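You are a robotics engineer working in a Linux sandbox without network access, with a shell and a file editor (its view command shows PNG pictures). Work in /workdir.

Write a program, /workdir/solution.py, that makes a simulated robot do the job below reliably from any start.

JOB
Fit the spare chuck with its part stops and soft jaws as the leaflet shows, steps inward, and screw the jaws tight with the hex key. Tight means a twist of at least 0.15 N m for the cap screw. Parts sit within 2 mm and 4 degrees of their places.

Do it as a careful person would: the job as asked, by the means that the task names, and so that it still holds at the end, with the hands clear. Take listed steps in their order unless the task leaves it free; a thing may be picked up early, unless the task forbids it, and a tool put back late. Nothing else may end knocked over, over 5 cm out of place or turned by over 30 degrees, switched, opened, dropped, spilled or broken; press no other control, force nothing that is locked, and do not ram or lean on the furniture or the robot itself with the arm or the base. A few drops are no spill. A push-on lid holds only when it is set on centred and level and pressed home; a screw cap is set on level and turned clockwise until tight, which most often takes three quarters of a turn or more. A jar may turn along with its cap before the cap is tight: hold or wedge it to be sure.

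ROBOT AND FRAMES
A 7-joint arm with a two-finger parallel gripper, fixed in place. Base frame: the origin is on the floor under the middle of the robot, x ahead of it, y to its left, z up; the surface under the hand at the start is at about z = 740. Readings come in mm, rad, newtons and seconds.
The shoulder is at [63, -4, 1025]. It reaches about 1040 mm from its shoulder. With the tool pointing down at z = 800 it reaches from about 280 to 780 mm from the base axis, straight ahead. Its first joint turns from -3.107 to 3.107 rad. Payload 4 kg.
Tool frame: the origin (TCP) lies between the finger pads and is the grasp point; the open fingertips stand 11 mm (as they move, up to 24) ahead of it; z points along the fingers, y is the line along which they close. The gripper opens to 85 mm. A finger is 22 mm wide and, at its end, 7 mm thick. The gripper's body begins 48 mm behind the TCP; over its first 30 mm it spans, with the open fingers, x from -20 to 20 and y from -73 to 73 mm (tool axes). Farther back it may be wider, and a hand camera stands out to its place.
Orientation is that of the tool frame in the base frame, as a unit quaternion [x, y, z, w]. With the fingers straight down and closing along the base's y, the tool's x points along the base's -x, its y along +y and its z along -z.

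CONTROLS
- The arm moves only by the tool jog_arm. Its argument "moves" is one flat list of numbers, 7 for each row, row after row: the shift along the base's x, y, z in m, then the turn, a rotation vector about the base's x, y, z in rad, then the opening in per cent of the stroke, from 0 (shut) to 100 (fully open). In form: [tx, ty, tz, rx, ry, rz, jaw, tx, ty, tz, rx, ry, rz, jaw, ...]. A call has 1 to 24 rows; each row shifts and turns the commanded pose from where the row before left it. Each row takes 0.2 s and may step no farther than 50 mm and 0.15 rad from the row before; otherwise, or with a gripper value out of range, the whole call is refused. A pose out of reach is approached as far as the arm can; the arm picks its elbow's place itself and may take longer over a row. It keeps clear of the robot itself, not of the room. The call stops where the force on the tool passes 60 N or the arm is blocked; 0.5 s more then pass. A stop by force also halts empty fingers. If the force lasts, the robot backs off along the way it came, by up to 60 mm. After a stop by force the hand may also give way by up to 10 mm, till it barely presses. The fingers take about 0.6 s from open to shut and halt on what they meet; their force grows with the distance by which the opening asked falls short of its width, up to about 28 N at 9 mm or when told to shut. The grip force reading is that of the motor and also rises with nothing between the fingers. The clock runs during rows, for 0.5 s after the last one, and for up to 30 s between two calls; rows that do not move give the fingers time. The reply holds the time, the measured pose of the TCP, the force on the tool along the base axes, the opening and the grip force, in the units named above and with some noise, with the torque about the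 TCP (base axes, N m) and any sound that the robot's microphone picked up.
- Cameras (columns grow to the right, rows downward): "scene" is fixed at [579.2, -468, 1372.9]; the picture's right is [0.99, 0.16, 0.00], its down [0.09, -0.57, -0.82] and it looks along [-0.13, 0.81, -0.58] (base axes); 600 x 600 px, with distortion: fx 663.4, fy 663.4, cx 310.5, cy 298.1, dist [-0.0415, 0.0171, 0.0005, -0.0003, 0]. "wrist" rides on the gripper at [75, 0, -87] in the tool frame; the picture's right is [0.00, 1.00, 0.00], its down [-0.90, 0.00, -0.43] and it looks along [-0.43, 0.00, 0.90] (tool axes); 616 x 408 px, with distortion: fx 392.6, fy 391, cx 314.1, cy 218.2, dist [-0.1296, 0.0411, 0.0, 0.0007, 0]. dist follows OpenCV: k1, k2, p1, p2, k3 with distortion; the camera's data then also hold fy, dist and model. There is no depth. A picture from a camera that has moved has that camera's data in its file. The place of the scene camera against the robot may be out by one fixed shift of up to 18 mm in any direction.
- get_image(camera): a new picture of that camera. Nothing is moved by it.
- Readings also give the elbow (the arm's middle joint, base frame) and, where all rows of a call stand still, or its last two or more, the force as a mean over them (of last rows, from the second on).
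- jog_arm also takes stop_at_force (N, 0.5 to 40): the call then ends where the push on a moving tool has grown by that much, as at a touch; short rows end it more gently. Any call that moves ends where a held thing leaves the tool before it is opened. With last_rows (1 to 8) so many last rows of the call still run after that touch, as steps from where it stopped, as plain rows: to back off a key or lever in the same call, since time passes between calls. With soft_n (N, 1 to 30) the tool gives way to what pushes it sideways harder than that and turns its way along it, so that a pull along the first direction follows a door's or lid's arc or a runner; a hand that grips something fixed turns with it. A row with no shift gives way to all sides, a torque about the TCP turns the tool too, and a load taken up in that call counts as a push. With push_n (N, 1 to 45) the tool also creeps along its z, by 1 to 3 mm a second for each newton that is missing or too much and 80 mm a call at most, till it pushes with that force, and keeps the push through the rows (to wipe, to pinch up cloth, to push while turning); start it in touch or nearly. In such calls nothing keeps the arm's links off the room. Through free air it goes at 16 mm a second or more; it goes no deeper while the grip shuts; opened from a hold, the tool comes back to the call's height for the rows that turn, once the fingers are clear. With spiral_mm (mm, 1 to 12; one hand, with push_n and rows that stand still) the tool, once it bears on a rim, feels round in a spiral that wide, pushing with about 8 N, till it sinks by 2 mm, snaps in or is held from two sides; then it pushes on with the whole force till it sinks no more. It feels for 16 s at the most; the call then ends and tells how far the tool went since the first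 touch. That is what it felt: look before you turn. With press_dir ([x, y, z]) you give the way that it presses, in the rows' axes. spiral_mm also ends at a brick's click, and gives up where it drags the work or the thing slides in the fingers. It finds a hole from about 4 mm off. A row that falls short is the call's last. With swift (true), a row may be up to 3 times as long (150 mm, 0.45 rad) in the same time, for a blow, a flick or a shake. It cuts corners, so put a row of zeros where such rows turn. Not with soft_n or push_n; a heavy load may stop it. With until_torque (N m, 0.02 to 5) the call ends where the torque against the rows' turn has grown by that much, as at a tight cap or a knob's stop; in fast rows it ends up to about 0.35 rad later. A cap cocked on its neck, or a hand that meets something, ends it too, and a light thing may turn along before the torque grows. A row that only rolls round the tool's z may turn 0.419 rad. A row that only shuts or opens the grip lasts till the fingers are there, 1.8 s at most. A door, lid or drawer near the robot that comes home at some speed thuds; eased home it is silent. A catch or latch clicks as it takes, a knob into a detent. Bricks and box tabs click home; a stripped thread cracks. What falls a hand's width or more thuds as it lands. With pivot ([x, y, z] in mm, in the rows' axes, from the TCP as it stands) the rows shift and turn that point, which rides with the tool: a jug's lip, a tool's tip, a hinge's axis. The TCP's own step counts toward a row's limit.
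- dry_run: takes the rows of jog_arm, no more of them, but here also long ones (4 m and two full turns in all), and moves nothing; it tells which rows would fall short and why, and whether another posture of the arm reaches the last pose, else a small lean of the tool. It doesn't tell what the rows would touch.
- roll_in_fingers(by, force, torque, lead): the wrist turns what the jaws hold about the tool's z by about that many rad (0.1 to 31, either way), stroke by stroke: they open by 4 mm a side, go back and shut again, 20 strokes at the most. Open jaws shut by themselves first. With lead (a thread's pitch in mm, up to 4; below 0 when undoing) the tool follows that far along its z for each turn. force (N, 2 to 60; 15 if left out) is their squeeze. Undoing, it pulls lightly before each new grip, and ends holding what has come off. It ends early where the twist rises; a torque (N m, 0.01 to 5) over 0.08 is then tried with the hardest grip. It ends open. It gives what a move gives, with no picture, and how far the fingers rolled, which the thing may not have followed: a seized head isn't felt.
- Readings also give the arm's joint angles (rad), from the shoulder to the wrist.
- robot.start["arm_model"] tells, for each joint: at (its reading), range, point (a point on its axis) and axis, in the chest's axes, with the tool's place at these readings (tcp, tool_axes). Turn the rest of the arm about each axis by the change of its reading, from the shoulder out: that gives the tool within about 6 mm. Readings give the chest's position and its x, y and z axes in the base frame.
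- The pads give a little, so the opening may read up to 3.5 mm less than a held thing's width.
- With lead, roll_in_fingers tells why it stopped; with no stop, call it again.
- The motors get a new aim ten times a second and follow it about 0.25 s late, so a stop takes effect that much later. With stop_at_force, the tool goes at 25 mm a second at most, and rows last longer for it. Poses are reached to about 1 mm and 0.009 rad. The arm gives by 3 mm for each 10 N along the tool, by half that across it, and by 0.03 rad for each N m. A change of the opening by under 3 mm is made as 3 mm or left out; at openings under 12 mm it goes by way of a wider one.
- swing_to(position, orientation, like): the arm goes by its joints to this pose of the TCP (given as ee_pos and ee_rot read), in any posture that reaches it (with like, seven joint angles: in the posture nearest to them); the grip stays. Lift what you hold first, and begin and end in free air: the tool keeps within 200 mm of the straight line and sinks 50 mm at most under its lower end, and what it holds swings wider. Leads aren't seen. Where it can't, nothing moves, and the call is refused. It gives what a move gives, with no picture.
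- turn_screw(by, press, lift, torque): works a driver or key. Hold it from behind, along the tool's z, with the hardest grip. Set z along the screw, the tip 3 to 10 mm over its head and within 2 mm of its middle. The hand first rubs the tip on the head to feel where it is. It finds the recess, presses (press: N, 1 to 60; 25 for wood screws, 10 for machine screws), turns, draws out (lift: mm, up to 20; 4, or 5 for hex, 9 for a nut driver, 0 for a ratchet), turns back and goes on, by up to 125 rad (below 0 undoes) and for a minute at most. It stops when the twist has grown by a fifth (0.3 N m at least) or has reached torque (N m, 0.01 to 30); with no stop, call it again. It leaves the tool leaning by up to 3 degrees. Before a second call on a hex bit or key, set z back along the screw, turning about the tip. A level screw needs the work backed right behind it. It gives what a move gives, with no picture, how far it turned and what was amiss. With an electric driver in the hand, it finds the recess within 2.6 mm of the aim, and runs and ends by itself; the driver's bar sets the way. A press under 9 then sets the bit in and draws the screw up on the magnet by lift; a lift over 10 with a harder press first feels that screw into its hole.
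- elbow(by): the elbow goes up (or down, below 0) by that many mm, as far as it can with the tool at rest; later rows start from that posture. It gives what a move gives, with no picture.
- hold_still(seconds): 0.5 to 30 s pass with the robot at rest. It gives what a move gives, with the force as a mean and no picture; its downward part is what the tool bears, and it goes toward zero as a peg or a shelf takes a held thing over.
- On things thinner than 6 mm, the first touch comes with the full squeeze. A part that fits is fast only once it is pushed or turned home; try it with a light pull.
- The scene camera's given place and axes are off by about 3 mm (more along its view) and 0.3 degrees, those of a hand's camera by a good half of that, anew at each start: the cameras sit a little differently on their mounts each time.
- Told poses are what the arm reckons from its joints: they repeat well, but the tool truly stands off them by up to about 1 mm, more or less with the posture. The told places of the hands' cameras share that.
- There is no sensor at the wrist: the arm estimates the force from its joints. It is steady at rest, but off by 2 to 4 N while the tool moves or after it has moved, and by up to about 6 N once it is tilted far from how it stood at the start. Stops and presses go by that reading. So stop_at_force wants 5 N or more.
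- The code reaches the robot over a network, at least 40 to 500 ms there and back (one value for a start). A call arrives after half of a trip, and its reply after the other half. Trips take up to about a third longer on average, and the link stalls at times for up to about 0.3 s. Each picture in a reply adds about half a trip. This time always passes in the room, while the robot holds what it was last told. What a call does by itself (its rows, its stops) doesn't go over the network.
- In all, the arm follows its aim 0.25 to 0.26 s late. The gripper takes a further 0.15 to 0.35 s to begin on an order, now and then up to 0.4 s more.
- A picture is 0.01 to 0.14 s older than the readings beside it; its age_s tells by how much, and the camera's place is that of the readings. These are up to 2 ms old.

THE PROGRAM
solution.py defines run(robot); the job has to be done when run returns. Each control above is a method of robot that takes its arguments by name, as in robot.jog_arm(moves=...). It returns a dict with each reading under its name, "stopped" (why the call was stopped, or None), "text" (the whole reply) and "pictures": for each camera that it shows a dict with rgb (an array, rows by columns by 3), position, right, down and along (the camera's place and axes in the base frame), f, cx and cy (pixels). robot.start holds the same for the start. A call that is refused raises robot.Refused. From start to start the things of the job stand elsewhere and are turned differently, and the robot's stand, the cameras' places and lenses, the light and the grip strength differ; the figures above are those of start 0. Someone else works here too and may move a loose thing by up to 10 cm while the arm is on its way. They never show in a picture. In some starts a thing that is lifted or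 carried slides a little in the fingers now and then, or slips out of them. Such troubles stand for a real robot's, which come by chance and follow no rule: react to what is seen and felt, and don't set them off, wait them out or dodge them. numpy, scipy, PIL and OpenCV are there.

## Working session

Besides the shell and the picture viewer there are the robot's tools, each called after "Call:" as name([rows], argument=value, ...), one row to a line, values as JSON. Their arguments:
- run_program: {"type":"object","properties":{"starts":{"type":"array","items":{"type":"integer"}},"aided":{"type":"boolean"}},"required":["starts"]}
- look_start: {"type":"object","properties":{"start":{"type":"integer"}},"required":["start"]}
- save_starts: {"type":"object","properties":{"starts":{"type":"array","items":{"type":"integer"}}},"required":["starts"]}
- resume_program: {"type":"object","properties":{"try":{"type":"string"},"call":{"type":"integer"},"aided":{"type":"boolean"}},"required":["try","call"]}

Start 0 reads:
t: 0.0
ee_pos: [452.0, 301.8, 1057.5]
ee_rot: [0.0, 1.0, 0.0, 0.0]
force: [0.0, 0.0, 0.0]
torque: [0.0, 0.0, 0.0]
gripper_width: 85.2
grip_force: 0.0
joint angles: [0.599, 0.452, -0.093, 1.239, 0.04, 1.452, 2.456]
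elbow: [213.9, 99.0, 1404.0]
chest position: [0.2, 0.0, 1024.8]
chest axes: [[1.0, 0.0002, 0.0], [-0.0002, 1.0, 0.0], [0.0, 0.0, 1.0]]
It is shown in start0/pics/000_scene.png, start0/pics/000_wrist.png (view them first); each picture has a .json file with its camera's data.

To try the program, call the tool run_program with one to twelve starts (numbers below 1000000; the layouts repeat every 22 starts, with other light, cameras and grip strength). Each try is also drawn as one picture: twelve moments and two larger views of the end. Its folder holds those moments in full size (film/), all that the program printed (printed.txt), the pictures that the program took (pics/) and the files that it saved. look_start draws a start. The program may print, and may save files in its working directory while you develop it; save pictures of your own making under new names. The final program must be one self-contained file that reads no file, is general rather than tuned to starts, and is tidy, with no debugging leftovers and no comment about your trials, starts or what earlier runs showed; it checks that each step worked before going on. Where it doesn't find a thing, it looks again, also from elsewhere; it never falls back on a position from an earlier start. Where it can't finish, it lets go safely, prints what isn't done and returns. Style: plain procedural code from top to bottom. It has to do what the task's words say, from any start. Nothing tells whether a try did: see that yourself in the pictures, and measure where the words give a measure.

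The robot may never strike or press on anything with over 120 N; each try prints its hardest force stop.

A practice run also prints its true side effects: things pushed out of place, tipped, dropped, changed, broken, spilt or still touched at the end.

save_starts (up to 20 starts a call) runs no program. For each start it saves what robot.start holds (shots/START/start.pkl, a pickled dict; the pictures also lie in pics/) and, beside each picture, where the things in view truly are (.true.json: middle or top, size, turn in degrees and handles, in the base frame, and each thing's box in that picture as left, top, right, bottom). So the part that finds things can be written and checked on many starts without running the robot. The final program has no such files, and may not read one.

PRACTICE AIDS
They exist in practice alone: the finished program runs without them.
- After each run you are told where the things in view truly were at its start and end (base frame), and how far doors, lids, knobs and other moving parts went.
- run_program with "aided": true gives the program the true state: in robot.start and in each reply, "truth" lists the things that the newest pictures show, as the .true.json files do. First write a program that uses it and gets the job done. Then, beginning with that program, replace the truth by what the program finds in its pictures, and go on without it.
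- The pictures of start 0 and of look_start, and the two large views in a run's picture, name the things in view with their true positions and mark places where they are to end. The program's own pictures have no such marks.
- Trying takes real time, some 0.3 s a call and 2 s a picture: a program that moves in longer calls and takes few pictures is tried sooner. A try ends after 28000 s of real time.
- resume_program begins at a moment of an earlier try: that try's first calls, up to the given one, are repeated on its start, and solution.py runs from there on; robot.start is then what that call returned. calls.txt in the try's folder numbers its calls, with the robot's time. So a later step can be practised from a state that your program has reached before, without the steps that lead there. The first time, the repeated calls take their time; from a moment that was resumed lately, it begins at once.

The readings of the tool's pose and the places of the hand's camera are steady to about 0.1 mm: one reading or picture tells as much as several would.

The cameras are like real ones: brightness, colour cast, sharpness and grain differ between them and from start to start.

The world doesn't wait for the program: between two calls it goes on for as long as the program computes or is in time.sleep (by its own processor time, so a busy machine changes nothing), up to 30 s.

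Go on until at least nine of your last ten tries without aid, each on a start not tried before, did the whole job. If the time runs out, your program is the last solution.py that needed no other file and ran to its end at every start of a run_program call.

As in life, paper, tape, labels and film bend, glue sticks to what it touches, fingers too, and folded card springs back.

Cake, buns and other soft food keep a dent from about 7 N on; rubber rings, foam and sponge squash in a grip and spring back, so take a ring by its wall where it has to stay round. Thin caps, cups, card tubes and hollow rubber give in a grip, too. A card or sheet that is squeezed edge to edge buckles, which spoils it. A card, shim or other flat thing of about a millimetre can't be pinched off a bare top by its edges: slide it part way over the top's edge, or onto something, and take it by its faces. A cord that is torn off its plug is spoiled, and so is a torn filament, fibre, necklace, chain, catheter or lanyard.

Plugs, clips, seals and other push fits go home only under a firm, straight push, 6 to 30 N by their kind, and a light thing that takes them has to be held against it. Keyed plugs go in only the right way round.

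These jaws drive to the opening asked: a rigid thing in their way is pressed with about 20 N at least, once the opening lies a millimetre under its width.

```bash
cd /workdir; ls -laR . | head -50; cat start0/pics/*.json; nproc; free -g; python3 -c "import cv2, scipy, numpy; print(cv2.__version__, scipy.__version__, numpy.__version__)"
```

```text
.:
total 16
drwxr-xr-x  4 agent agent 4096 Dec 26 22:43 .
drwxr-xr-x 22 root  root  4096 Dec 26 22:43 ..
drwxr-xr-x  2 agent agent 4096 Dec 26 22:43 pics
drwxr-xr-x  3 agent agent 4096 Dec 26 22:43 start0

./pics:
total 8
drwxr-xr-x 2 agent agent 4096 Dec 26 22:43 .
drwxr-xr-x 4 agent agent 4096 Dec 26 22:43 ..

./start0:
total 12
drwxr-xr-x 3 agent agent 4096 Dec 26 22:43 .
drwxr-xr-x 4 agent agent 4096 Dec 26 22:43 ..
drwxr-xr-x 2 agent agent 4096 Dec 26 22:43 pics

./start0/pics:
total 824
drwxr-xr-x 2 agent agent   4096 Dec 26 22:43 .
drwxr-xr-x 3 agent agent   4096 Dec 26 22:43 ..
-rw-r--r-- 1 agent agent    273 Jan  1  1970 000_scene.json
-rw-r--r-- 1 agent agent 466329 Jan  1  1970 000_scene.png
-rw-r--r-- 1 agent agent    269 Jan  1  1970 000_wrist.json
-rw-r--r-- 1 agent agent 356857 Jan  1  1970 000_wrist.png
{"position": [579.2, -468.0, 1372.9], "right": [0.9863, 0.1647, 0.0], "down": [0.0947, -0.5672, -0.8181], "along": [-0.1347, 0.8069, -0.5751], "f": 663.4, "cx": 310.5, "cy": 298.1, "fy": 663.4, "dist": [-0.0415, 0.0171, 0.0005, -0.0003, 0], "model": "radial", "age_s": 0.1}{"position": [376.4, 301.6, 1144.3], "right": [-0.0013, 1.0, -0.0001], "down": [0.9023, 0.0012, 0.4311], "along": [0.4311, 0.0005, -0.9023], "f": 392.6, "cx": 314.1, "cy": 218.2, "fy": 391.0, "dist": [-0.1296, 0.0411, 0.0, 0.0007, 0], "model": "radial", "age_s": 0.116}2
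               total        used        free      shared  buff/cache   available
Mem:               3           0           3           0           0           3
Swap:              0           0           0
4.12.0 1.16.1 2.3.5
```

View /workdir/start0/pics/000_scene.png

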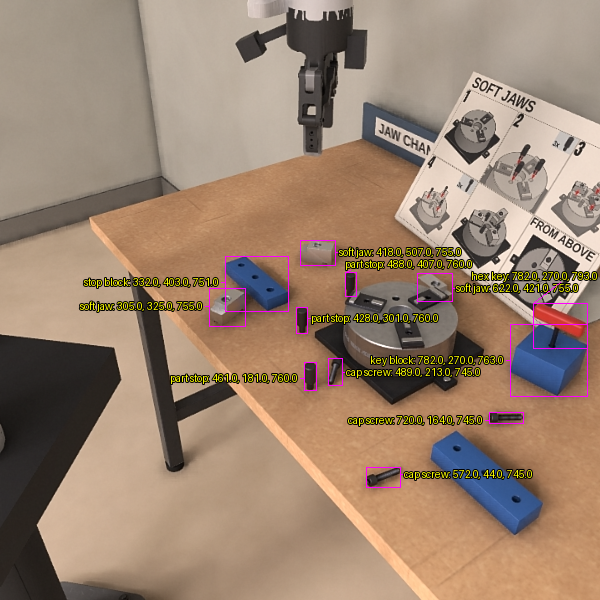

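View /workdir/start0/pics/000_wrist.png

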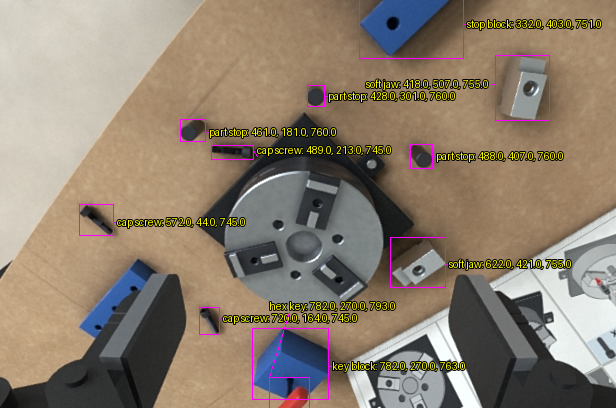

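Call:
save_starts(starts=[0,1,2,3,4,5,6,7,8,9,10,11,12,13,14,15,16,17,18,19])

```text
shots/0: start.pkl, pics/000_scene.true.json, pics/000_wrist.true.json
shots/1: start.pkl, pics/000_scene.true.json, pics/000_wrist.true.json
shots/2: start.pkl, pics/000_scene.true.json, pics/000_wrist.true.json
shots/3: start.pkl, pics/000_scene.true.json, pics/000_wrist.true.json
shots/4: start.pkl, pics/000_scene.true.json, pics/000_wrist.true.json
shots/5: start.pkl, pics/000_scene.true.json, pics/000_wrist.true.json
shots/6: start.pkl, pics/000_scene.true.json, pics/000_wrist.true.json
shots/7: start.pkl, pics/000_scene.true.json, pics/000_wrist.true.json
shots/8: start.pkl, pics/000_scene.true.json, pics/000_wrist.true.json
shots/9: start.pkl, pics/000_scene.true.json, pics/000_wrist.true.json
shots/10: start.pkl, pics/000_scene.true.json, pics/000_wrist.true.json
shots/11: start.pkl, pics/000_scene.true.json, pics/000_wrist.true.json
shots/12: start.pkl, pics/000_scene.true.json, pics/000_wrist.true.json
shots/13: start.pkl, pics/000_scene.true.json, pics/000_wrist.true.json
shots/14: start.pkl, pics/000_scene.true.json, pics/000_wrist.true.json
shots/15: start.pkl, pics/000_scene.true.json, pics/000_wrist.true.json
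shots/16: start.pkl, pics/000_scene.true.json, pics/000_wrist.true.json
shots/17: start.pkl, pics/000_scene.true.json, pics/000_wrist.true.json
shots/18: start.pkl, pics/000_scene.true.json, pics/000_wrist.true.json
shots/19: start.pkl, pics/000_scene.true.json, pics/000_wrist.true.json
```

Call:
look_start(start=1)

```text
t: 0.0
ee_pos: [441.0, -1.2, 1055.0]
ee_rot: [0.0, 1.0, 0.0, 0.001]
force: [0.0, 0.0, 0.0]
torque: [0.0, 0.0, 0.0]
gripper_width: 85.3
grip_force: 0.0
joint angles: [2.15, -0.724, 1.395, 1.658, 0.712, 1.62, 2.372]
elbow: [218.9, -223.1, 1344.1]
chest position: [0.2, 0.2, 1024.8]
chest axes: [[1.0, 0.0002, 0.0], [-0.0002, 1.0, 0.0], [0.0, 0.0, 1.0]]
pictures: runs/002_start1/pics/000_scene.png, runs/002_start1/pics/000_wrist.png
```

```bash
cd /workdir; cat shots/0/pics/000_scene.true.json; echo; cat shots/0/pics/000_wrist.true.json; echo; ls shots/0/pics; python3 -c "
import pickle
d=pickle.load(open('shots/0/start.pkl','rb'))
for k,v in d.items():
    if k=='pictures':
        for c,p in v.items(): print(c,{a:(b if a!='rgb' else b.shape) for a,b in p.items()})
    else: print(k,repr(v))
"
```

```text
{"time_s": 0.0, "things": [{"name": "part stop", "centre": [428.0, 301.0, 760.0], "size": [16.0, 16.0, 41.0], "yaw": -2.0, "tilt": 0, "foot_top_z": [740.0, 781.0], "box": [296, 307, 307, 333]}, {"name": "soft jaw", "centre": [418.0, 507.0, 755.0], "size": [56.0, 26.0, 30.0], "yaw": -5.0, "tilt": 0, "foot_top_z": [740.0, 770.0], "box": [300, 240, 335, 265]}, {"name": "part stop", "centre": [461.0, 181.0, 760.0], "size": [16.0, 16.0, 41.0], "yaw": 134.0, "tilt": 0, "foot_top_z": [740.0, 781.0], "box": [304, 362, 316, 390]}, {"name": "soft jaw", "centre": [305.0, 325.0, 755.0], "size": [56.0, 26.0, 30.0], "yaw": 65.0, "tilt": 0, "foot_top_z": [740.0, 770.0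], "box": [209, 288, 245, 326]}, {"name": "part stop", "centre": [488.0, 407.0, 760.0], "size": [16.0, 16.0, 41.0], "yaw": 87.0, "tilt": 0, "foot_top_z": [740.0, 781.0], "box": [345, 272, 356, 296]}, {"name": "soft jaw", "centre": [622.0, 421.0, 755.0], "size": [56.0, 26.0, 30.0], "yaw": 132.0, "tilt": 0, "foot_top_z": [740.0, 770.0], "box": [417, 273, 452, 301]}, {"name": "cap screw", "centre": [572.0, 44.0, 745.0], "size": [13.0, 13.0, 43.0], "yaw": -33.0, "tilt": 85, "foot_top_z": [735.0, 755.0], "box": [366, 467, 400, 487]}, {"name": "cap screw", "centre": [720.0, 164.0, 745.0], "size": [13.0, 13.0, 43.0], "yaw": 86.0, "tilt": 85, "foot_top_z": [735.0, 755.0], "box": [489, 412, 523, 423]}, {"name": "cap screw", "centre": [489.0, 213.0, 745.0], "size": [13.0, 13.0, 43.0], "yaw": -165.0, "tilt": 85, "foot_top_z": [735.0, 755.0], "box": [328, 358, 342, 385]}, {"name": "stop block", "centre": [332.0, 403.0, 751.0], "size": [132.0, 40.0, 22.0], "yaw": -45.0, "tilt": 0, "foot_top_z": [740.0, 762.0], "box": [225, 256, 288, 311]}, {"name": "hex key", "centre": [782.0, 270.0, 793.0], "size": [70.0, 16.0, 95.0], "yaw": -33.0, "tilt": 0, "foot_top_z": [746.0, 841.0], "box": [533, 303, 587, 348]}, {"name": "key block", "centre": [782.0, 270.0, 763.0], "size": [72.0, 72.0, 46.0], "yaw": -33.0, "tilt": 0, "foot_top_z": [740.0, 786.0], "box": [510, 324, 587, 396]}]}
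{"time_s": 0.0, "things": [{"name": "part stop", "centre": [428.0, 301.0, 760.0], "size": [16.0, 16.0, 41.0], "yaw": -2.0, "tilt": 0, "foot_top_z": [740.0, 781.0], "box": [307, 85, 324, 106]}, {"name": "soft jaw", "centre": [418.0, 507.0, 755.0], "size": [56.0, 26.0, 30.0], "yaw": -5.0, "tilt": 0, "foot_top_z": [740.0, 770.0], "box": [495, 55, 549, 120]}, {"name": "part stop", "centre": [461.0, 181.0, 760.0], "size": [16.0, 16.0, 41.0], "yaw": 134.0, "tilt": 0, "foot_top_z": [740.0, 781.0], "box": [180, 119, 205, 141]}, {"name": "soft jaw", "centre": [305.0, 325.0, 755.0], "size": [56.0, 26.0, 30.0], "yaw": 65.0, "tilt": 0, "foot_top_z": [740.0, 770.0]}, {"name": "part stop", "centre": [488.0, 407.0, 760.0], "size": [16.0, 16.0, 41.0], "yaw": 87.0, "tilt": 0, "foot_top_z": [740.0, 781.0], "box": [410, 144, 432, 168]}, {"name": "soft jaw", "centre": [622.0, 421.0, 755.0], "size": [56.0, 26.0, 30.0], "yaw": 132.0, "tilt": 0, "foot_top_z": [740.0, 770.0], "box": [390, 237, 445, 287]}, {"name": "cap screw", "centre": [572.0, 44.0, 745.0], "size": [13.0, 13.0, 43.0], "yaw": -33.0, "tilt": 85, "foot_top_z": [735.0, 755.0], "box": [79, 204, 113, 235]}, {"name": "cap screw", "centre": [720.0, 164.0, 745.0], "size": [13.0, 13.0, 43.0], "yaw": 86.0, "tilt": 85, "foot_top_z": [735.0, 755.0], "box": [199, 307, 219, 334]}, {"name": "cap screw", "centre": [489.0, 213.0, 745.0], "size": [13.0, 13.0, 43.0], "yaw": -165.0, "tilt": 85, "foot_top_z": [735.0, 755.0], "box": [211, 145, 253, 159]}, {"name": "stop block", "centre": [332.0, 403.0, 751.0], "size": [132.0, 40.0, 22.0], "yaw": -45.0, "tilt": 0, "foot_top_z": [740.0, 762.0], "box": [359, -13, 463, 58]}, {"name": "hex key", "centre": [782.0, 270.0, 793.0], "size": [70.0, 16.0, 95.0], "yaw": -33.0, "tilt": 0, "foot_top_z": [746.0, 841.0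], "box": [269, 377, 309, 431]}, {"name": "key block", "centre": [782.0, 270.0, 763.0], "size": [72.0, 72.0, 46.0], "yaw": -33.0, "tilt": 0, "foot_top_z": [740.0, 786.0], "box": [252, 328, 328, 399]}]}
000_scene.json
000_scene.png
000_scene.true.json
000_wrist.json
000_wrist.png
000_wrist.true.json
stopped None
text 't: 0.0\nee_pos: [452.0, 301.8, 1057.5]\nee_rot: [0.0, 1.0, 0.0, 0.0]\nforce: [0.0, 0.0, 0.0]\ntorque: [0.0, 0.0, 0.0]\ngripper_width: 85.2\ngrip_force: 0.0\njoint angles: [0.599, 0.452, -0.093, 1.239, 0.04, 1.452, 2.456]\nelbow: [213.9, 99.0, 1404.0]\nchest position: [0.2, 0.0, 1024.8]\nchest axes: [[1.0, 0.0002, 0.0], [-0.0002, 1.0, 0.0], [0.0, 0.0, 1.0]]'
t 0.0
ee_pos [452.0, 301.8, 1057.5]
ee_rot [0.0, 1.0, 0.0, 0.0]
force [0.0, 0.0, 0.0]
torque [0.0, 0.0, 0.0]
gripper_width 85.2
grip_force 0.0
joint angles [0.599, 0.452, -0.093, 1.239, 0.04, 1.452, 2.456]
elbow [213.9, 99.0, 1404.0]
chest position [0.2, 0.0, 1024.8]
chest axes [[1.0, 0.0002, 0.0], [-0.0002, 1.0, 0.0], [0.0, 0.0, 1.0]]
scene {'position': array([ 579.2, -468. , 1372.9]), 'right': array([0.9863, 0.1647, 0.    ]), 'down': array([ 0.0947, -0.5672, -0.8181]), 'along': array([-0.1347,  0.8069, -0.5751]), 'f': 663.4, 'cx': 310.5, 'cy': 298.1, 'fy': 663.4, 'dist': array([-0.0415,  0.0171,  0.0005, -0.0003,  0.    ]), 'model': 'radial', 'age_s': 0.1, 'rgb': (600, 600, 3)}
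wrist {'position': array([ 376.4,  301.6, 1144.3]), 'right': array([-1.3e-03,  1.0e+00, -1.0e-04]), 'down': array([0.9023, 0.0012, 0.4311]), 'along': array([ 4.311e-01,  5.000e-04, -9.023e-01]), 'f': 392.6, 'cx': 314.1, 'cy': 218.2, 'fy': 391.0, 'dist': array([-0.1296,  0.0411,  0.    ,  0.0007,  0.    ]), 'model': 'radial', 'age_s': 0.116, 'rgb': (408, 616, 3)}
arm_model {'at': [0.59847, 0.45169, -0.0918, 1.23849, 0.04067, 1.45246, 2.45585], 'range': [[-3.05433, 3.05433], [-2.19911, 2.19911], [-3.05433, 3.05433], [0.03491, 2.53073], [-3.05433, 3.05433], [-2.04204, 2.04204], [-3.05433, 3.05433]], 'point': [[60.0, 0.0, -128.4], [63.0, -4.4, 0.0], [142.5, 42.0, 189.3], [214.3, 98.7, 378.8], [370.5, 234.8, 354.6], [451.8, 301.5, 342.2], [451.8, 301.7, 174.8]], 'axis': [[0.0, 0.0, 1.0], [-0.5634, 0.8262, 0.0], [-0.3606, -0.2459, -0.8997], [-0.6292, 0.7762, 0.04], [-0.7685, -0.629, 0.1173], [-0.6334, 0.7738, -0.0003], [-0.0008, -0.0002, 1.0]], 'slides': [False, False, False, False, False, False, False], 'tcp': [451.9, 301.7, 32.7], 'tool_axes': [[-1.0, -0.0002, -0.0008], [-0.0002, 1.0, 0.0002], [0.0008, 0.0002, -1.0]]}
```

View /workdir/runs/002_start1/pics/000_scene.png

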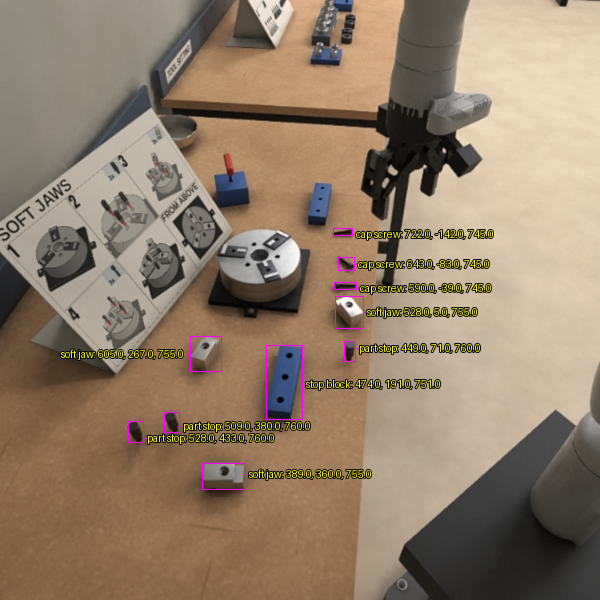

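View /workdir/runs/002_start1/pics/000_wrist.png

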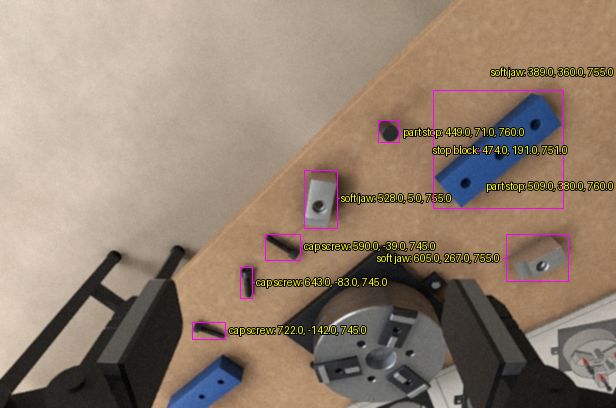

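```bash
cd /workdir; mkdir -p tmp; cat > tmp/mont.py <<'E'
import pickle, numpy as np, cv2
for cam in ('scene','wrist'):
  for g in range(4):
    ims=[]
    for s in range(g*6,min(20,g*6+6)):
        d=pickle.load(open(f'shots/{s}/start.pkl','rb'))
        im=d['pictures'][cam]['rgb'][:,:,::-1].copy()
        cv2.putText(im,str(s),(5,25),0,1,(0,0,255),2)
        ims.append(im)
    while len(ims)<6: ims.append(np.zeros_like(ims[0]))
    print([i.shape for i in ims])
    cv2.imwrite(f'tmp/m_{cam}{g}.png',np.vstack([np.hstack(ims[:3]),np.hstack(ims[3:])]))
E
python3 tmp/mont.py
python3 - <<'E'
import json,pickle,numpy as np
for s in range(20):
    d=pickle.load(open(f'/workdir/shots/{s}/start.pkl','rb'))
    t=json.load(open(f'/workdir/shots/{s}/pics/000_scene.true.json'))['things']
    print(s,d['ee_pos'],d['ee_rot'],d['joint angles'],d['pictures']['scene']['position'],d['pictures']['wrist']['f'],d['pictures']['wrist']['dist'][:2])
    for x in sorted(t,key=lambda x:x['name']): print('    ',x['name'],x['centre'],x['size'],x['yaw'],x['tilt'], round(np.hypot(*x['centre'][:2])))
    if s>5: break
E
```

```text
[(600, 600, 3), (600, 600, 3), (600, 600, 3), (600, 600, 3), (600, 600, 3), (600, 600, 3)]
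[(600, 600, 3), (600, 600, 3), (600, 600, 3), (600, 600, 3), (600, 600, 3), (600, 600, 3)]
[(600, 600, 3), (600, 600, 3), (600, 600, 3), (600, 600, 3), (600, 600, 3), (600, 600, 3)]
[(600, 600, 3), (600, 600, 3), (600, 600, 3), (600, 600, 3), (600, 600, 3), (600, 600, 3)]
[(408, 616, 3), (408, 616, 3), (408, 616, 3), (408, 616, 3), (408, 616, 3), (408, 616, 3)]
[(408, 616, 3), (408, 616, 3), (408, 616, 3), (408, 616, 3), (408, 616, 3), (408, 616, 3)]
[(408, 616, 3), (408, 616, 3), (408, 616, 3), (408, 616, 3), (408, 616, 3), (408, 616, 3)]
[(408, 616, 3), (408, 616, 3), (408, 616, 3), (408, 616, 3), (408, 616, 3), (408, 616, 3)]
0 [452.0, 301.8, 1057.5] [0.0, 1.0, 0.0, 0.0] [0.599, 0.452, -0.093, 1.239, 0.04, 1.452, 2.456] [ 579.2 -468.  1372.9] 392.6 [-0.1296  0.0411]
     cap screw [572.0, 44.0, 745.0] [13.0, 13.0, 43.0] -33.0 85 574
     cap screw [720.0, 164.0, 745.0] [13.0, 13.0, 43.0] 86.0 85 738
     cap screw [489.0, 213.0, 745.0] [13.0, 13.0, 43.0] -165.0 85 533
     hex key [782.0, 270.0, 793.0] [70.0, 16.0, 95.0] -33.0 0 827
     key block [782.0, 270.0, 763.0] [72.0, 72.0, 46.0] -33.0 0 827
     part stop [428.0, 301.0, 760.0] [16.0, 16.0, 41.0] -2.0 0 523
     part stop [461.0, 181.0, 760.0] [16.0, 16.0, 41.0] 134.0 0 495
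     part stop [488.0, 407.0, 760.0] [16.0, 16.0, 41.0] 87.0 0 635
     soft jaw [418.0, 507.0, 755.0] [56.0, 26.0, 30.0] -5.0 0 657
     soft jaw [305.0, 325.0, 755.0] [56.0, 26.0, 30.0] 65.0 0 446
     soft jaw [622.0, 421.0, 755.0] [56.0, 26.0, 30.0] 132.0 0 751
     stop block [332.0, 403.0, 751.0] [132.0, 40.0, 22.0] -45.0 0 522
1 [441.0, -1.2, 1055.0] [0.0, 1.0, 0.0, 0.001] [2.15, -0.724, 1.395, 1.658, 0.712, 1.62, 2.372] [  49.8  467.2 1489.9] 392.6 [-0.1296  0.0411]
     cap screw [590.0, -39.0, 745.0] [13.0, 13.0, 43.0] 166.0 85 591
     cap screw [643.0, -83.0, 745.0] [13.0, 13.0, 43.0] -72.0 85 648
     cap screw [722.0, -142.0, 745.0] [13.0, 13.0, 43.0] -10.0 85 736
     part stop [449.0, 71.0, 760.0] [16.0, 16.0, 41.0] 45.0 0 455
     part stop [528.0, 433.0, 760.0] [16.0, 16.0, 41.0] -66.0 0 683
     part stop [509.0, 380.0, 760.0] [16.0, 16.0, 41.0] 175.0 0 635
     soft jaw [605.0, 267.0, 755.0] [56.0, 26.0, 30.0] 123.0 0 661
     soft jaw [389.0, 360.0, 755.0] [56.0, 26.0, 30.0] 54.0 0 530
     soft jaw [528.0, 5.0, 755.0] [56.0, 26.0, 30.0] 171.0 0 528
     stop block [474.0, 191.0, 751.0] [132.0, 40.0, 22.0] -45.0 0 511
2 [314.8, -335.4, 1058.0] [-0.001, 1.0, -0.001, -0.001] [-0.892, 0.272, 0.042, 1.499, -0.01, 1.37, -2.206] [-321.4 -649.6 1423.8] 392.6 [-0.1296  0.0411]
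     cap screw [107.0, -699.0, 745.0] [13.0, 13.0, 43.0] -20.0 85 707
     cap screw [383.0, -513.0, 761.0] [13.0, 13.0, 43.0] 171.0 0 640
     cap screw [250.0, -583.0, 745.0] [13.0, 13.0, 43.0] 4.0 84 634
     hex key [378.0, -623.0, 793.0] [70.0, 16.0, 95.0] -123.0 0 729
     key block [378.0, -623.0, 763.0] [72.0, 72.0, 46.0] -123.0 0 729
     part stop [665.0, -266.0, 760.0] [16.0, 16.0, 41.0] 50.0 0 716
     part stop [623.0, -356.0, 760.0] [16.0, 16.0, 41.0] -96.0 0 718
     part stop [689.0, -369.0, 760.0] [16.0, 16.0, 41.0] 82.0 0 782
     screw block [191.0, -544.0, 753.0] [132.0, 40.0, 26.0] -135.0 0 577
     soft jaw [537.0, -95.0, 755.0] [56.0, 26.0, 30.0] 172.0 0 545
     soft jaw [449.0, -213.0, 755.0] [56.0, 26.0, 30.0] 44.0 0 497
     soft jaw [565.0, -331.0, 755.0] [56.0, 26.0, 30.0] -48.0 0 655
     stop block [544.0, -191.0, 751.0] [132.0, 40.0, 22.0] -135.0 0 577
3 [147.2, 346.2, 1086.9] [0.0, 1.0, 0.0, 0.0] [1.307, 0.11, -0.014, 1.611, 0.002, 1.421, 1.82] [-342.1  574.9 1423. ] 392.6 [-0.1296  0.0411]
     cap screw [578.0, 150.0, 745.0] [13.0, 13.0, 43.0] -88.0 85 597
     cap screw [368.0, 248.0, 745.0] [13.0, 13.0, 43.0] -13.0 85 444
     cap screw [482.0, 272.0, 745.0] [13.0, 13.0, 43.0] -66.0 85 553
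     part stop [314.0, 630.0, 760.0] [16.0, 16.0, 41.0] -102.0 0 704
     part stop [241.0, 754.0, 760.0] [16.0, 16.0, 41.0] -40.0 0 792
     part stop [216.0, 456.0, 760.0] [16.0, 16.0, 41.0] 32.0 0 505
     soft jaw [255.0, 589.0, 755.0] [56.0, 26.0, 30.0] -135.0 0 642
     soft jaw [376.0, 592.0, 755.0] [56.0, 26.0, 30.0] -30.0 0 701
     soft jaw [140.0, 398.0, 755.0] [56.0, 26.0, 30.0] -114.0 0 422
     stop block [120.0, 544.0, 751.0] [132.0, 40.0, 22.0] -45.0 0 557
4 [457.4, 48.1, 1095.2] [0.0, 1.0, 0.0, 0.0] [-0.726, 0.628, -1.559, 1.435, 0.632, 1.672, 2.388] [ 386.4   73.5 1784.8] 392.6 [-0.1296  0.0411]
     cap screw [617.0, 105.0, 745.0] [13.0, 13.0, 43.0] -112.0 85 626
     cap screw [560.0, 176.0, 745.0] [13.0, 13.0, 43.0] 62.0 85 587
     cap screw [620.0, -44.0, 745.0] [13.0, 13.0, 43.0] -108.0 85 622
     hex key [721.0, 179.0, 793.0] [70.0, 16.0, 95.0] -76.0 0 743
     key block [721.0, 179.0, 763.0] [72.0, 72.0, 46.0] -76.0 0 743
     part stop [378.0, 530.0, 760.0] [16.0, 16.0, 41.0] 166.0 0 651
     part stop [253.0, 558.0, 760.0] [16.0, 16.0, 41.0] -66.0 0 613
     part stop [191.0, 465.0, 760.0] [16.0, 16.0, 41.0] 121.0 0 503
     screw block [615.0, 50.0, 753.0] [132.0, 40.0, 26.0] -45.0 0 617
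     soft jaw [323.0, 468.0, 755.0] [56.0, 26.0, 30.0] 159.0 0 569
     soft jaw [336.0, 291.0, 755.0] [56.0, 26.0, 30.0] 58.0 0 444
     soft jaw [379.0, 211.0, 755.0] [56.0, 26.0, 30.0] -171.0 0 434
5 [454.4, 71.5, 1031.6] [0.001, 1.0, 0.0, 0.0] [-0.63, 0.508, -1.248, 1.602, 0.489, 1.388, 2.471] [ 123.8  824.7 1465.9] 392.6 [-0.1296  0.0411]
     cap screw [439.0, -44.0, 745.0] [13.0, 13.0, 43.0] 166.0 85 441
     cap screw [539.0, -35.0, 767.0] [13.0, 13.0, 43.0] -53.0 0 540
     cap screw [586.0, -159.0, 745.0] [13.0, 13.0, 43.0] -175.0 85 607
     hex key [704.0, 20.0, 793.0] [70.0, 16.0, 95.0] -120.0 0 704
     key block [704.0, 20.0, 763.0] [72.0, 72.0, 46.0] -120.0 0 704
     part stop [416.0, 528.0, 760.0] [16.0, 16.0, 41.0] 23.0 0 672
     part stop [436.0, 312.0, 760.0] [16.0, 16.0, 41.0] 67.0 0 536
     part stop [481.0, 352.0, 760.0] [16.0, 16.0, 41.0] -94.0 0 596
     screw block [524.0, 8.0, 753.0] [132.0, 40.0, 26.0] -71.0 0 524
     soft jaw [663.0, 474.0, 755.0] [56.0, 26.0, 30.0] -128.0 0 815
     soft jaw [466.0, 579.0, 755.0] [56.0, 26.0, 30.0] 175.0 0 743
     soft jaw [673.0, 374.0, 755.0] [56.0, 26.0, 30.0] -141.0 0 770
6 [410.1, -207.8, 1081.8] [0.0, 1.0, 0.0, 0.0] [-0.01, 0.255, 0.702, 1.497, -0.166, 1.447, -2.426] [ 261.   677.9 1340.9] 392.6 [-0.1296  0.0411]
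     cap screw [700.0, -189.0, 745.0] [13.0, 13.0, 43.0] 79.0 85 725
     cap screw [530.0, -34.0, 745.0] [13.0, 13.0, 43.0] -170.0 85 531
     cap screw [464.0, -137.0, 745.0] [13.0, 13.0, 43.0] 165.0 85 484
     part stop [539.0, -101.0, 760.0] [16.0, 16.0, 41.0] -138.0 0 548
     part stop [619.0, 248.0, 760.0] [16.0, 16.0, 41.0] -175.0 0 667
     part stop [477.0, 211.0, 760.0] [16.0, 16.0, 41.0] -48.0 0 522
     screw block [570.0, -250.0, 753.0] [132.0, 40.0, 26.0] -90.0 0 622
     soft jaw [703.0, 166.0, 755.0] [56.0, 26.0, 30.0] 69.0 0 722
     soft jaw [497.0, 45.0, 755.0] [56.0, 26.0, 30.0] 103.0 0 499
     soft jaw [693.0, 264.0, 755.0] [56.0, 26.0, 30.0] -6.0 0 742
```

View /workdir/tmp/m_scene0.png

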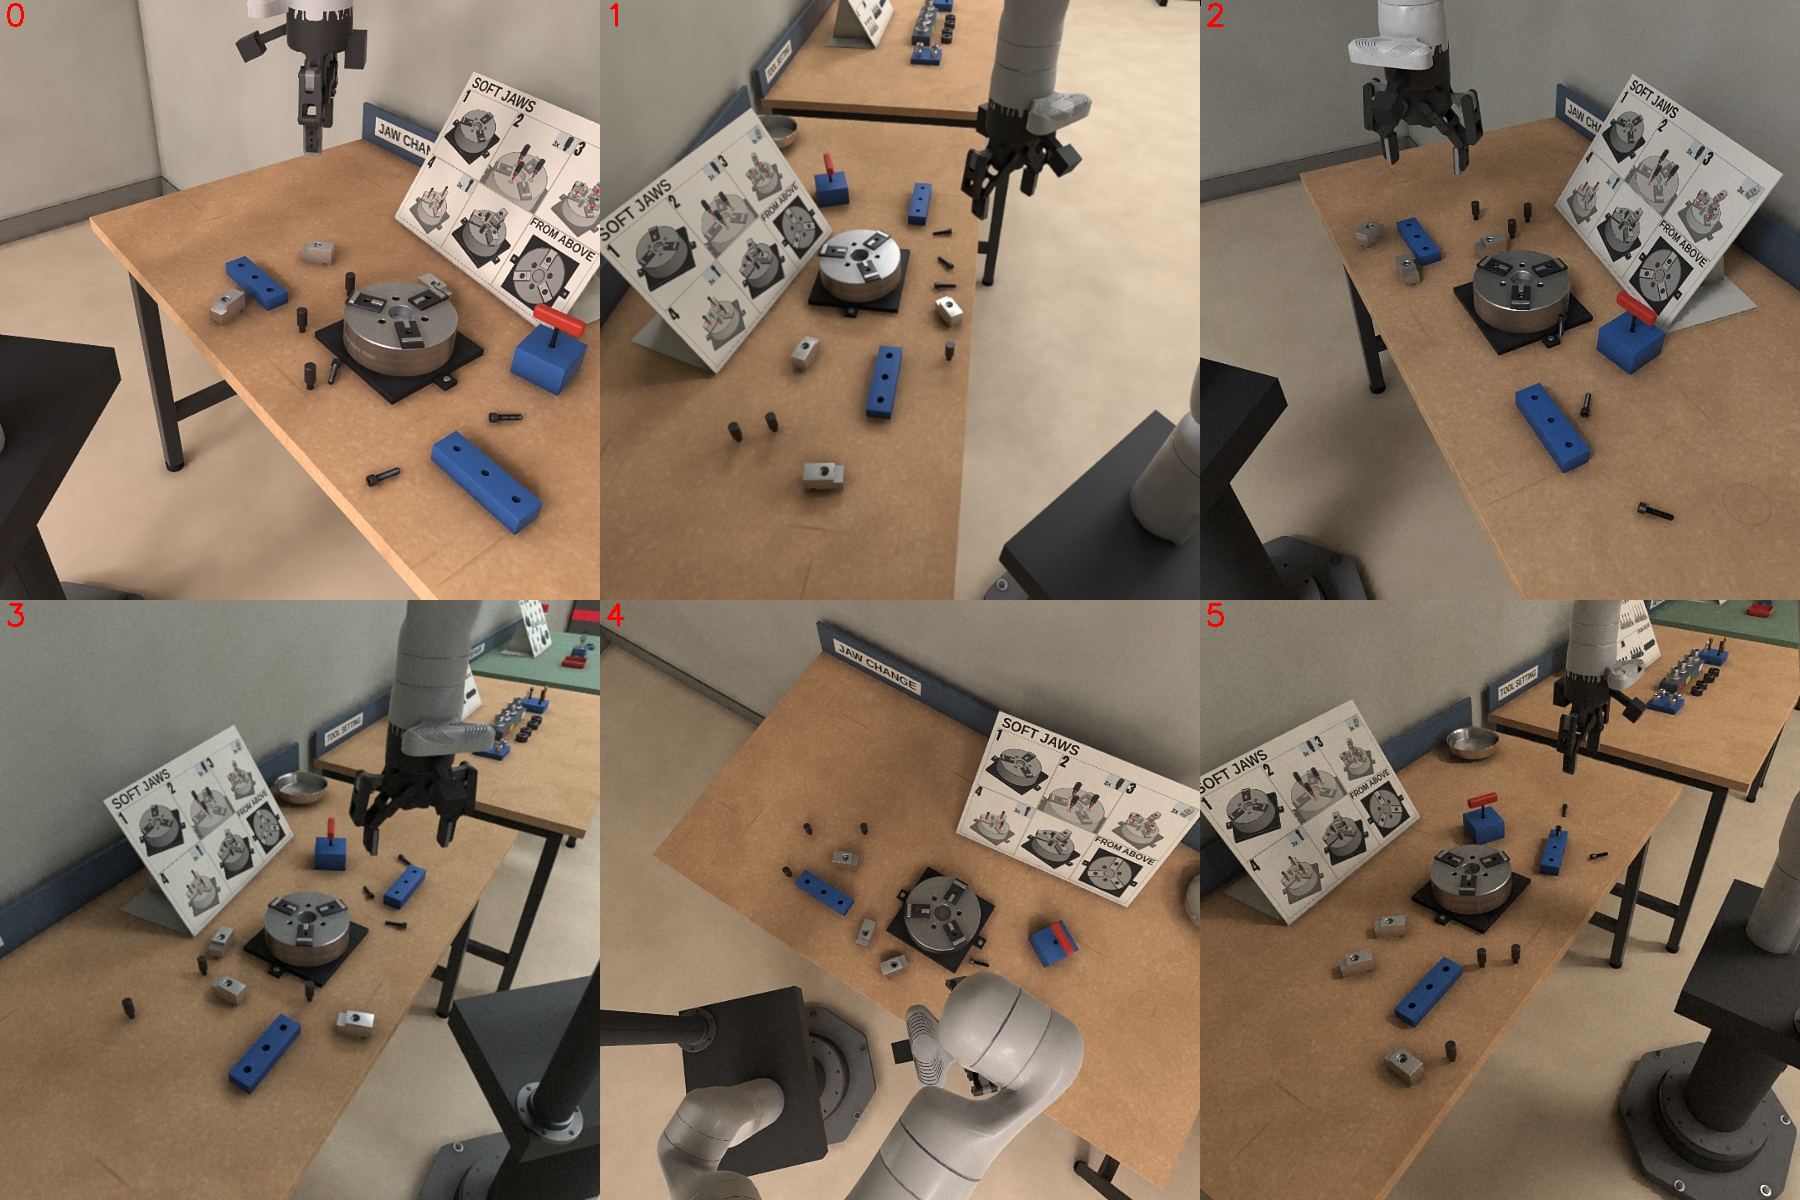

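View /workdir/tmp/m_scene1.png

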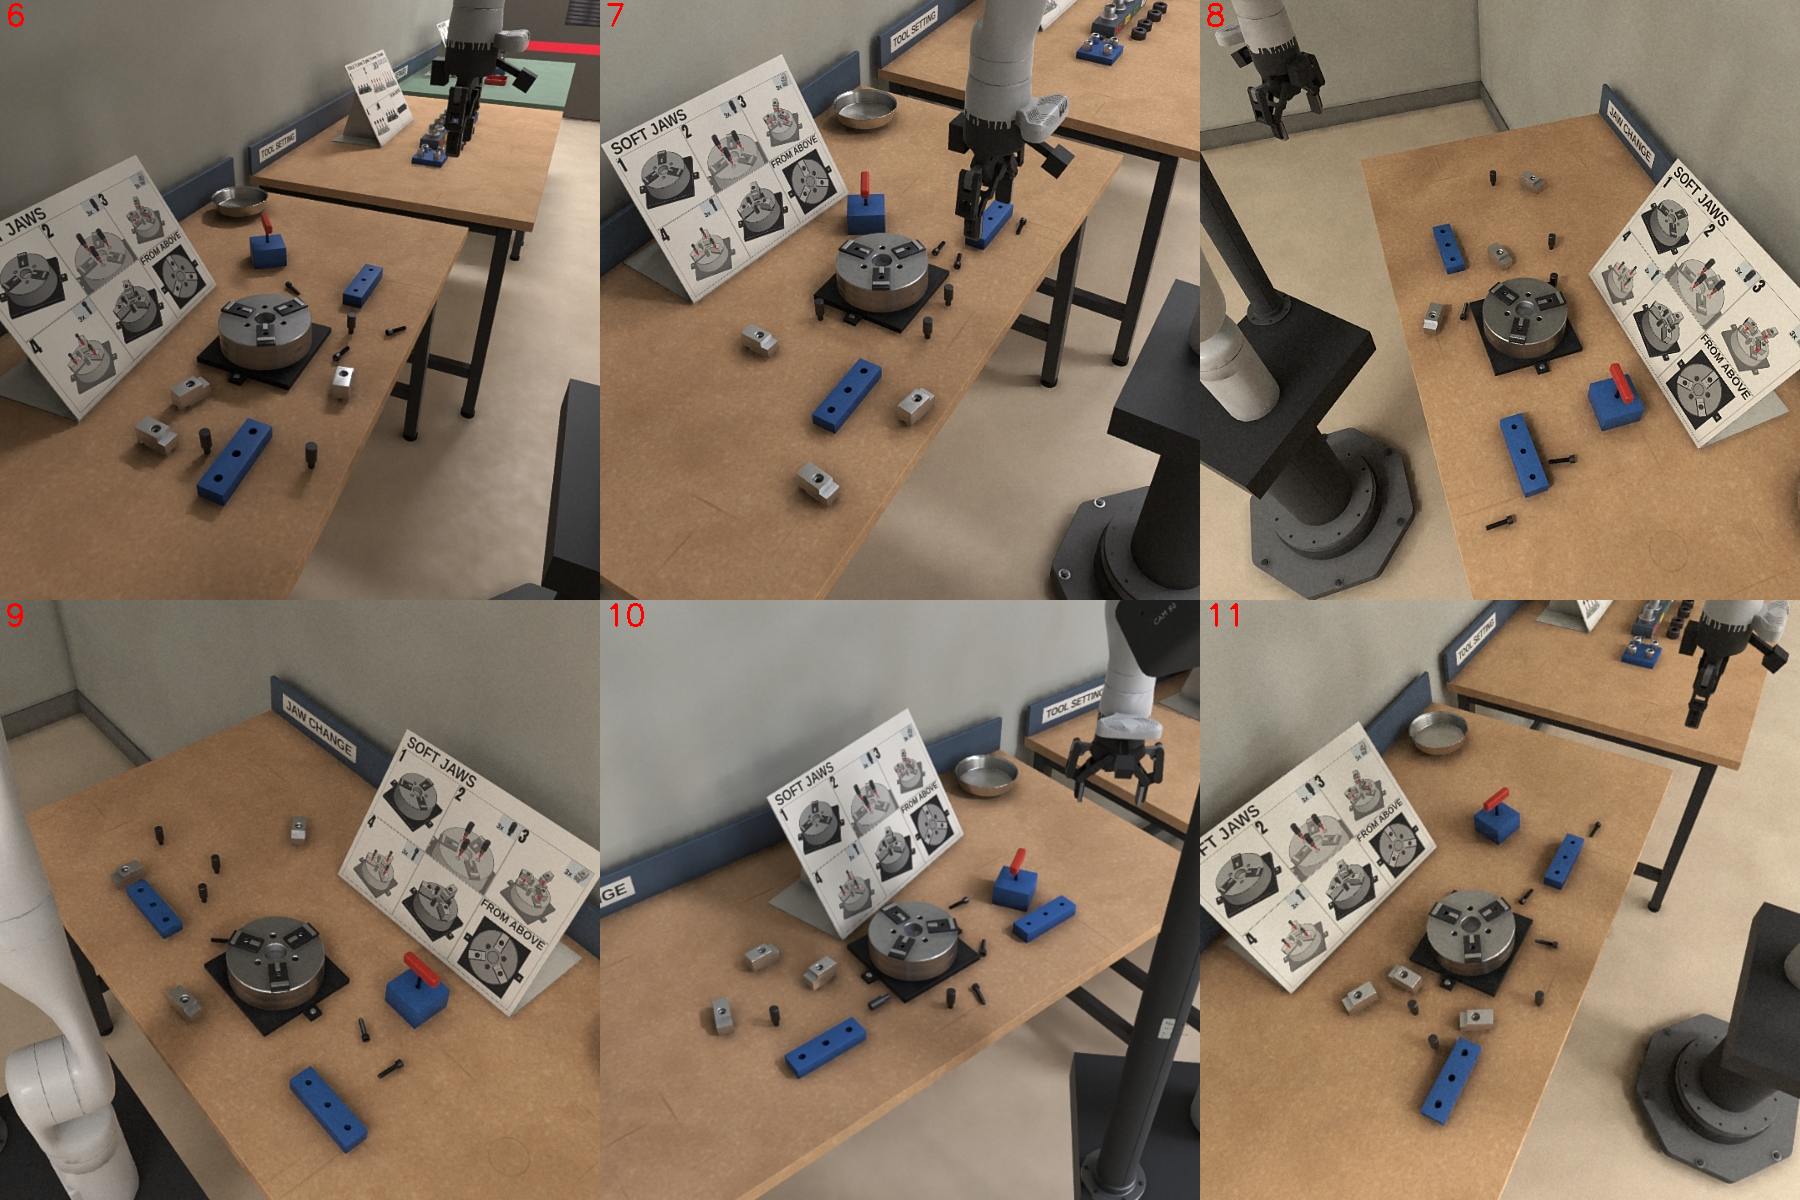

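View /workdir/tmp/m_scene2.png

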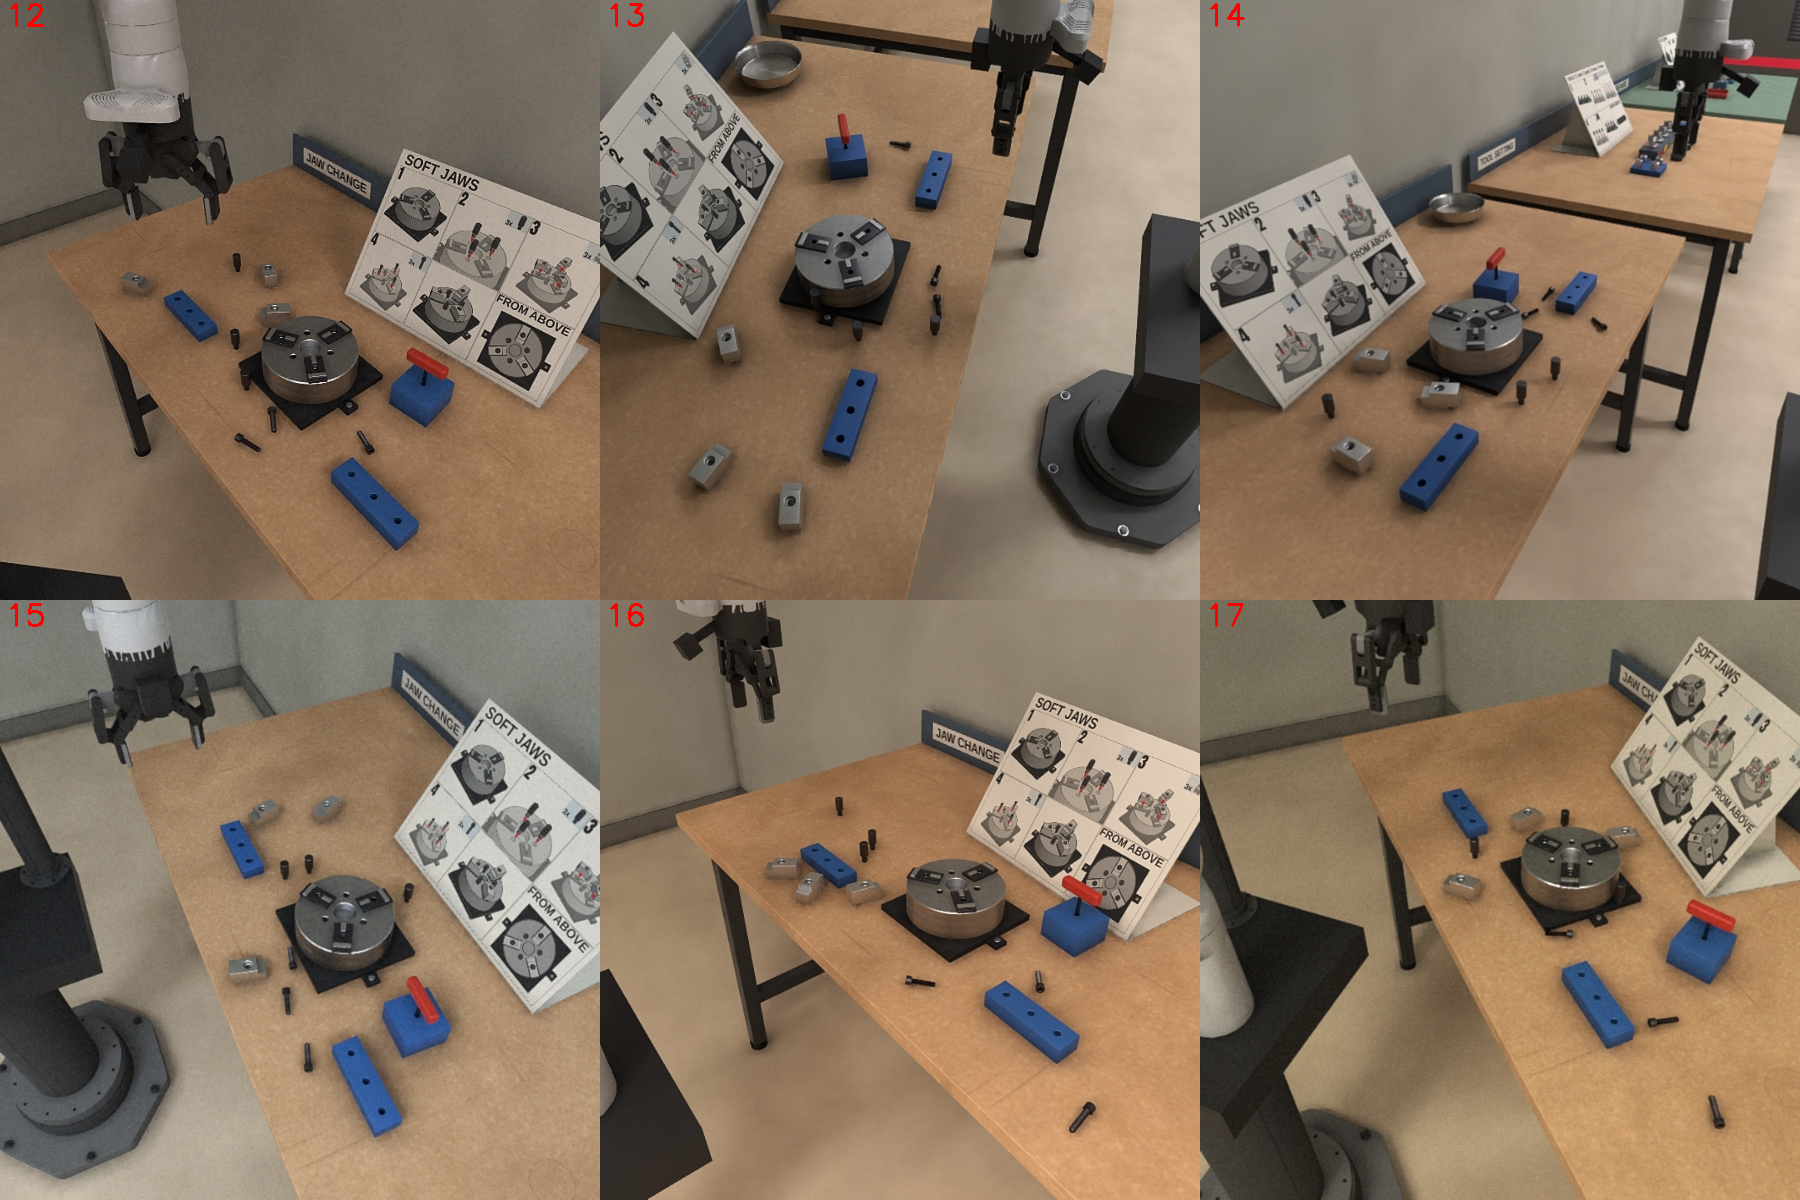

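Call:
save_starts(starts=[20,21,22,23,24,25,26,27])

```text
shots/20: start.pkl, pics/000_scene.true.json, pics/000_wrist.true.json
shots/21: start.pkl, pics/000_scene.true.json, pics/000_wrist.true.json
shots/22: start.pkl, pics/000_scene.true.json, pics/000_wrist.true.json
shots/23: start.pkl, pics/000_scene.true.json, pics/000_wrist.true.json
shots/24: start.pkl, pics/000_scene.true.json, pics/000_wrist.true.json
shots/25: start.pkl, pics/000_scene.true.json, pics/000_wrist.true.json
shots/26: start.pkl, pics/000_scene.true.json, pics/000_wrist.true.json
shots/27: start.pkl, pics/000_scene.true.json, pics/000_wrist.true.json
```

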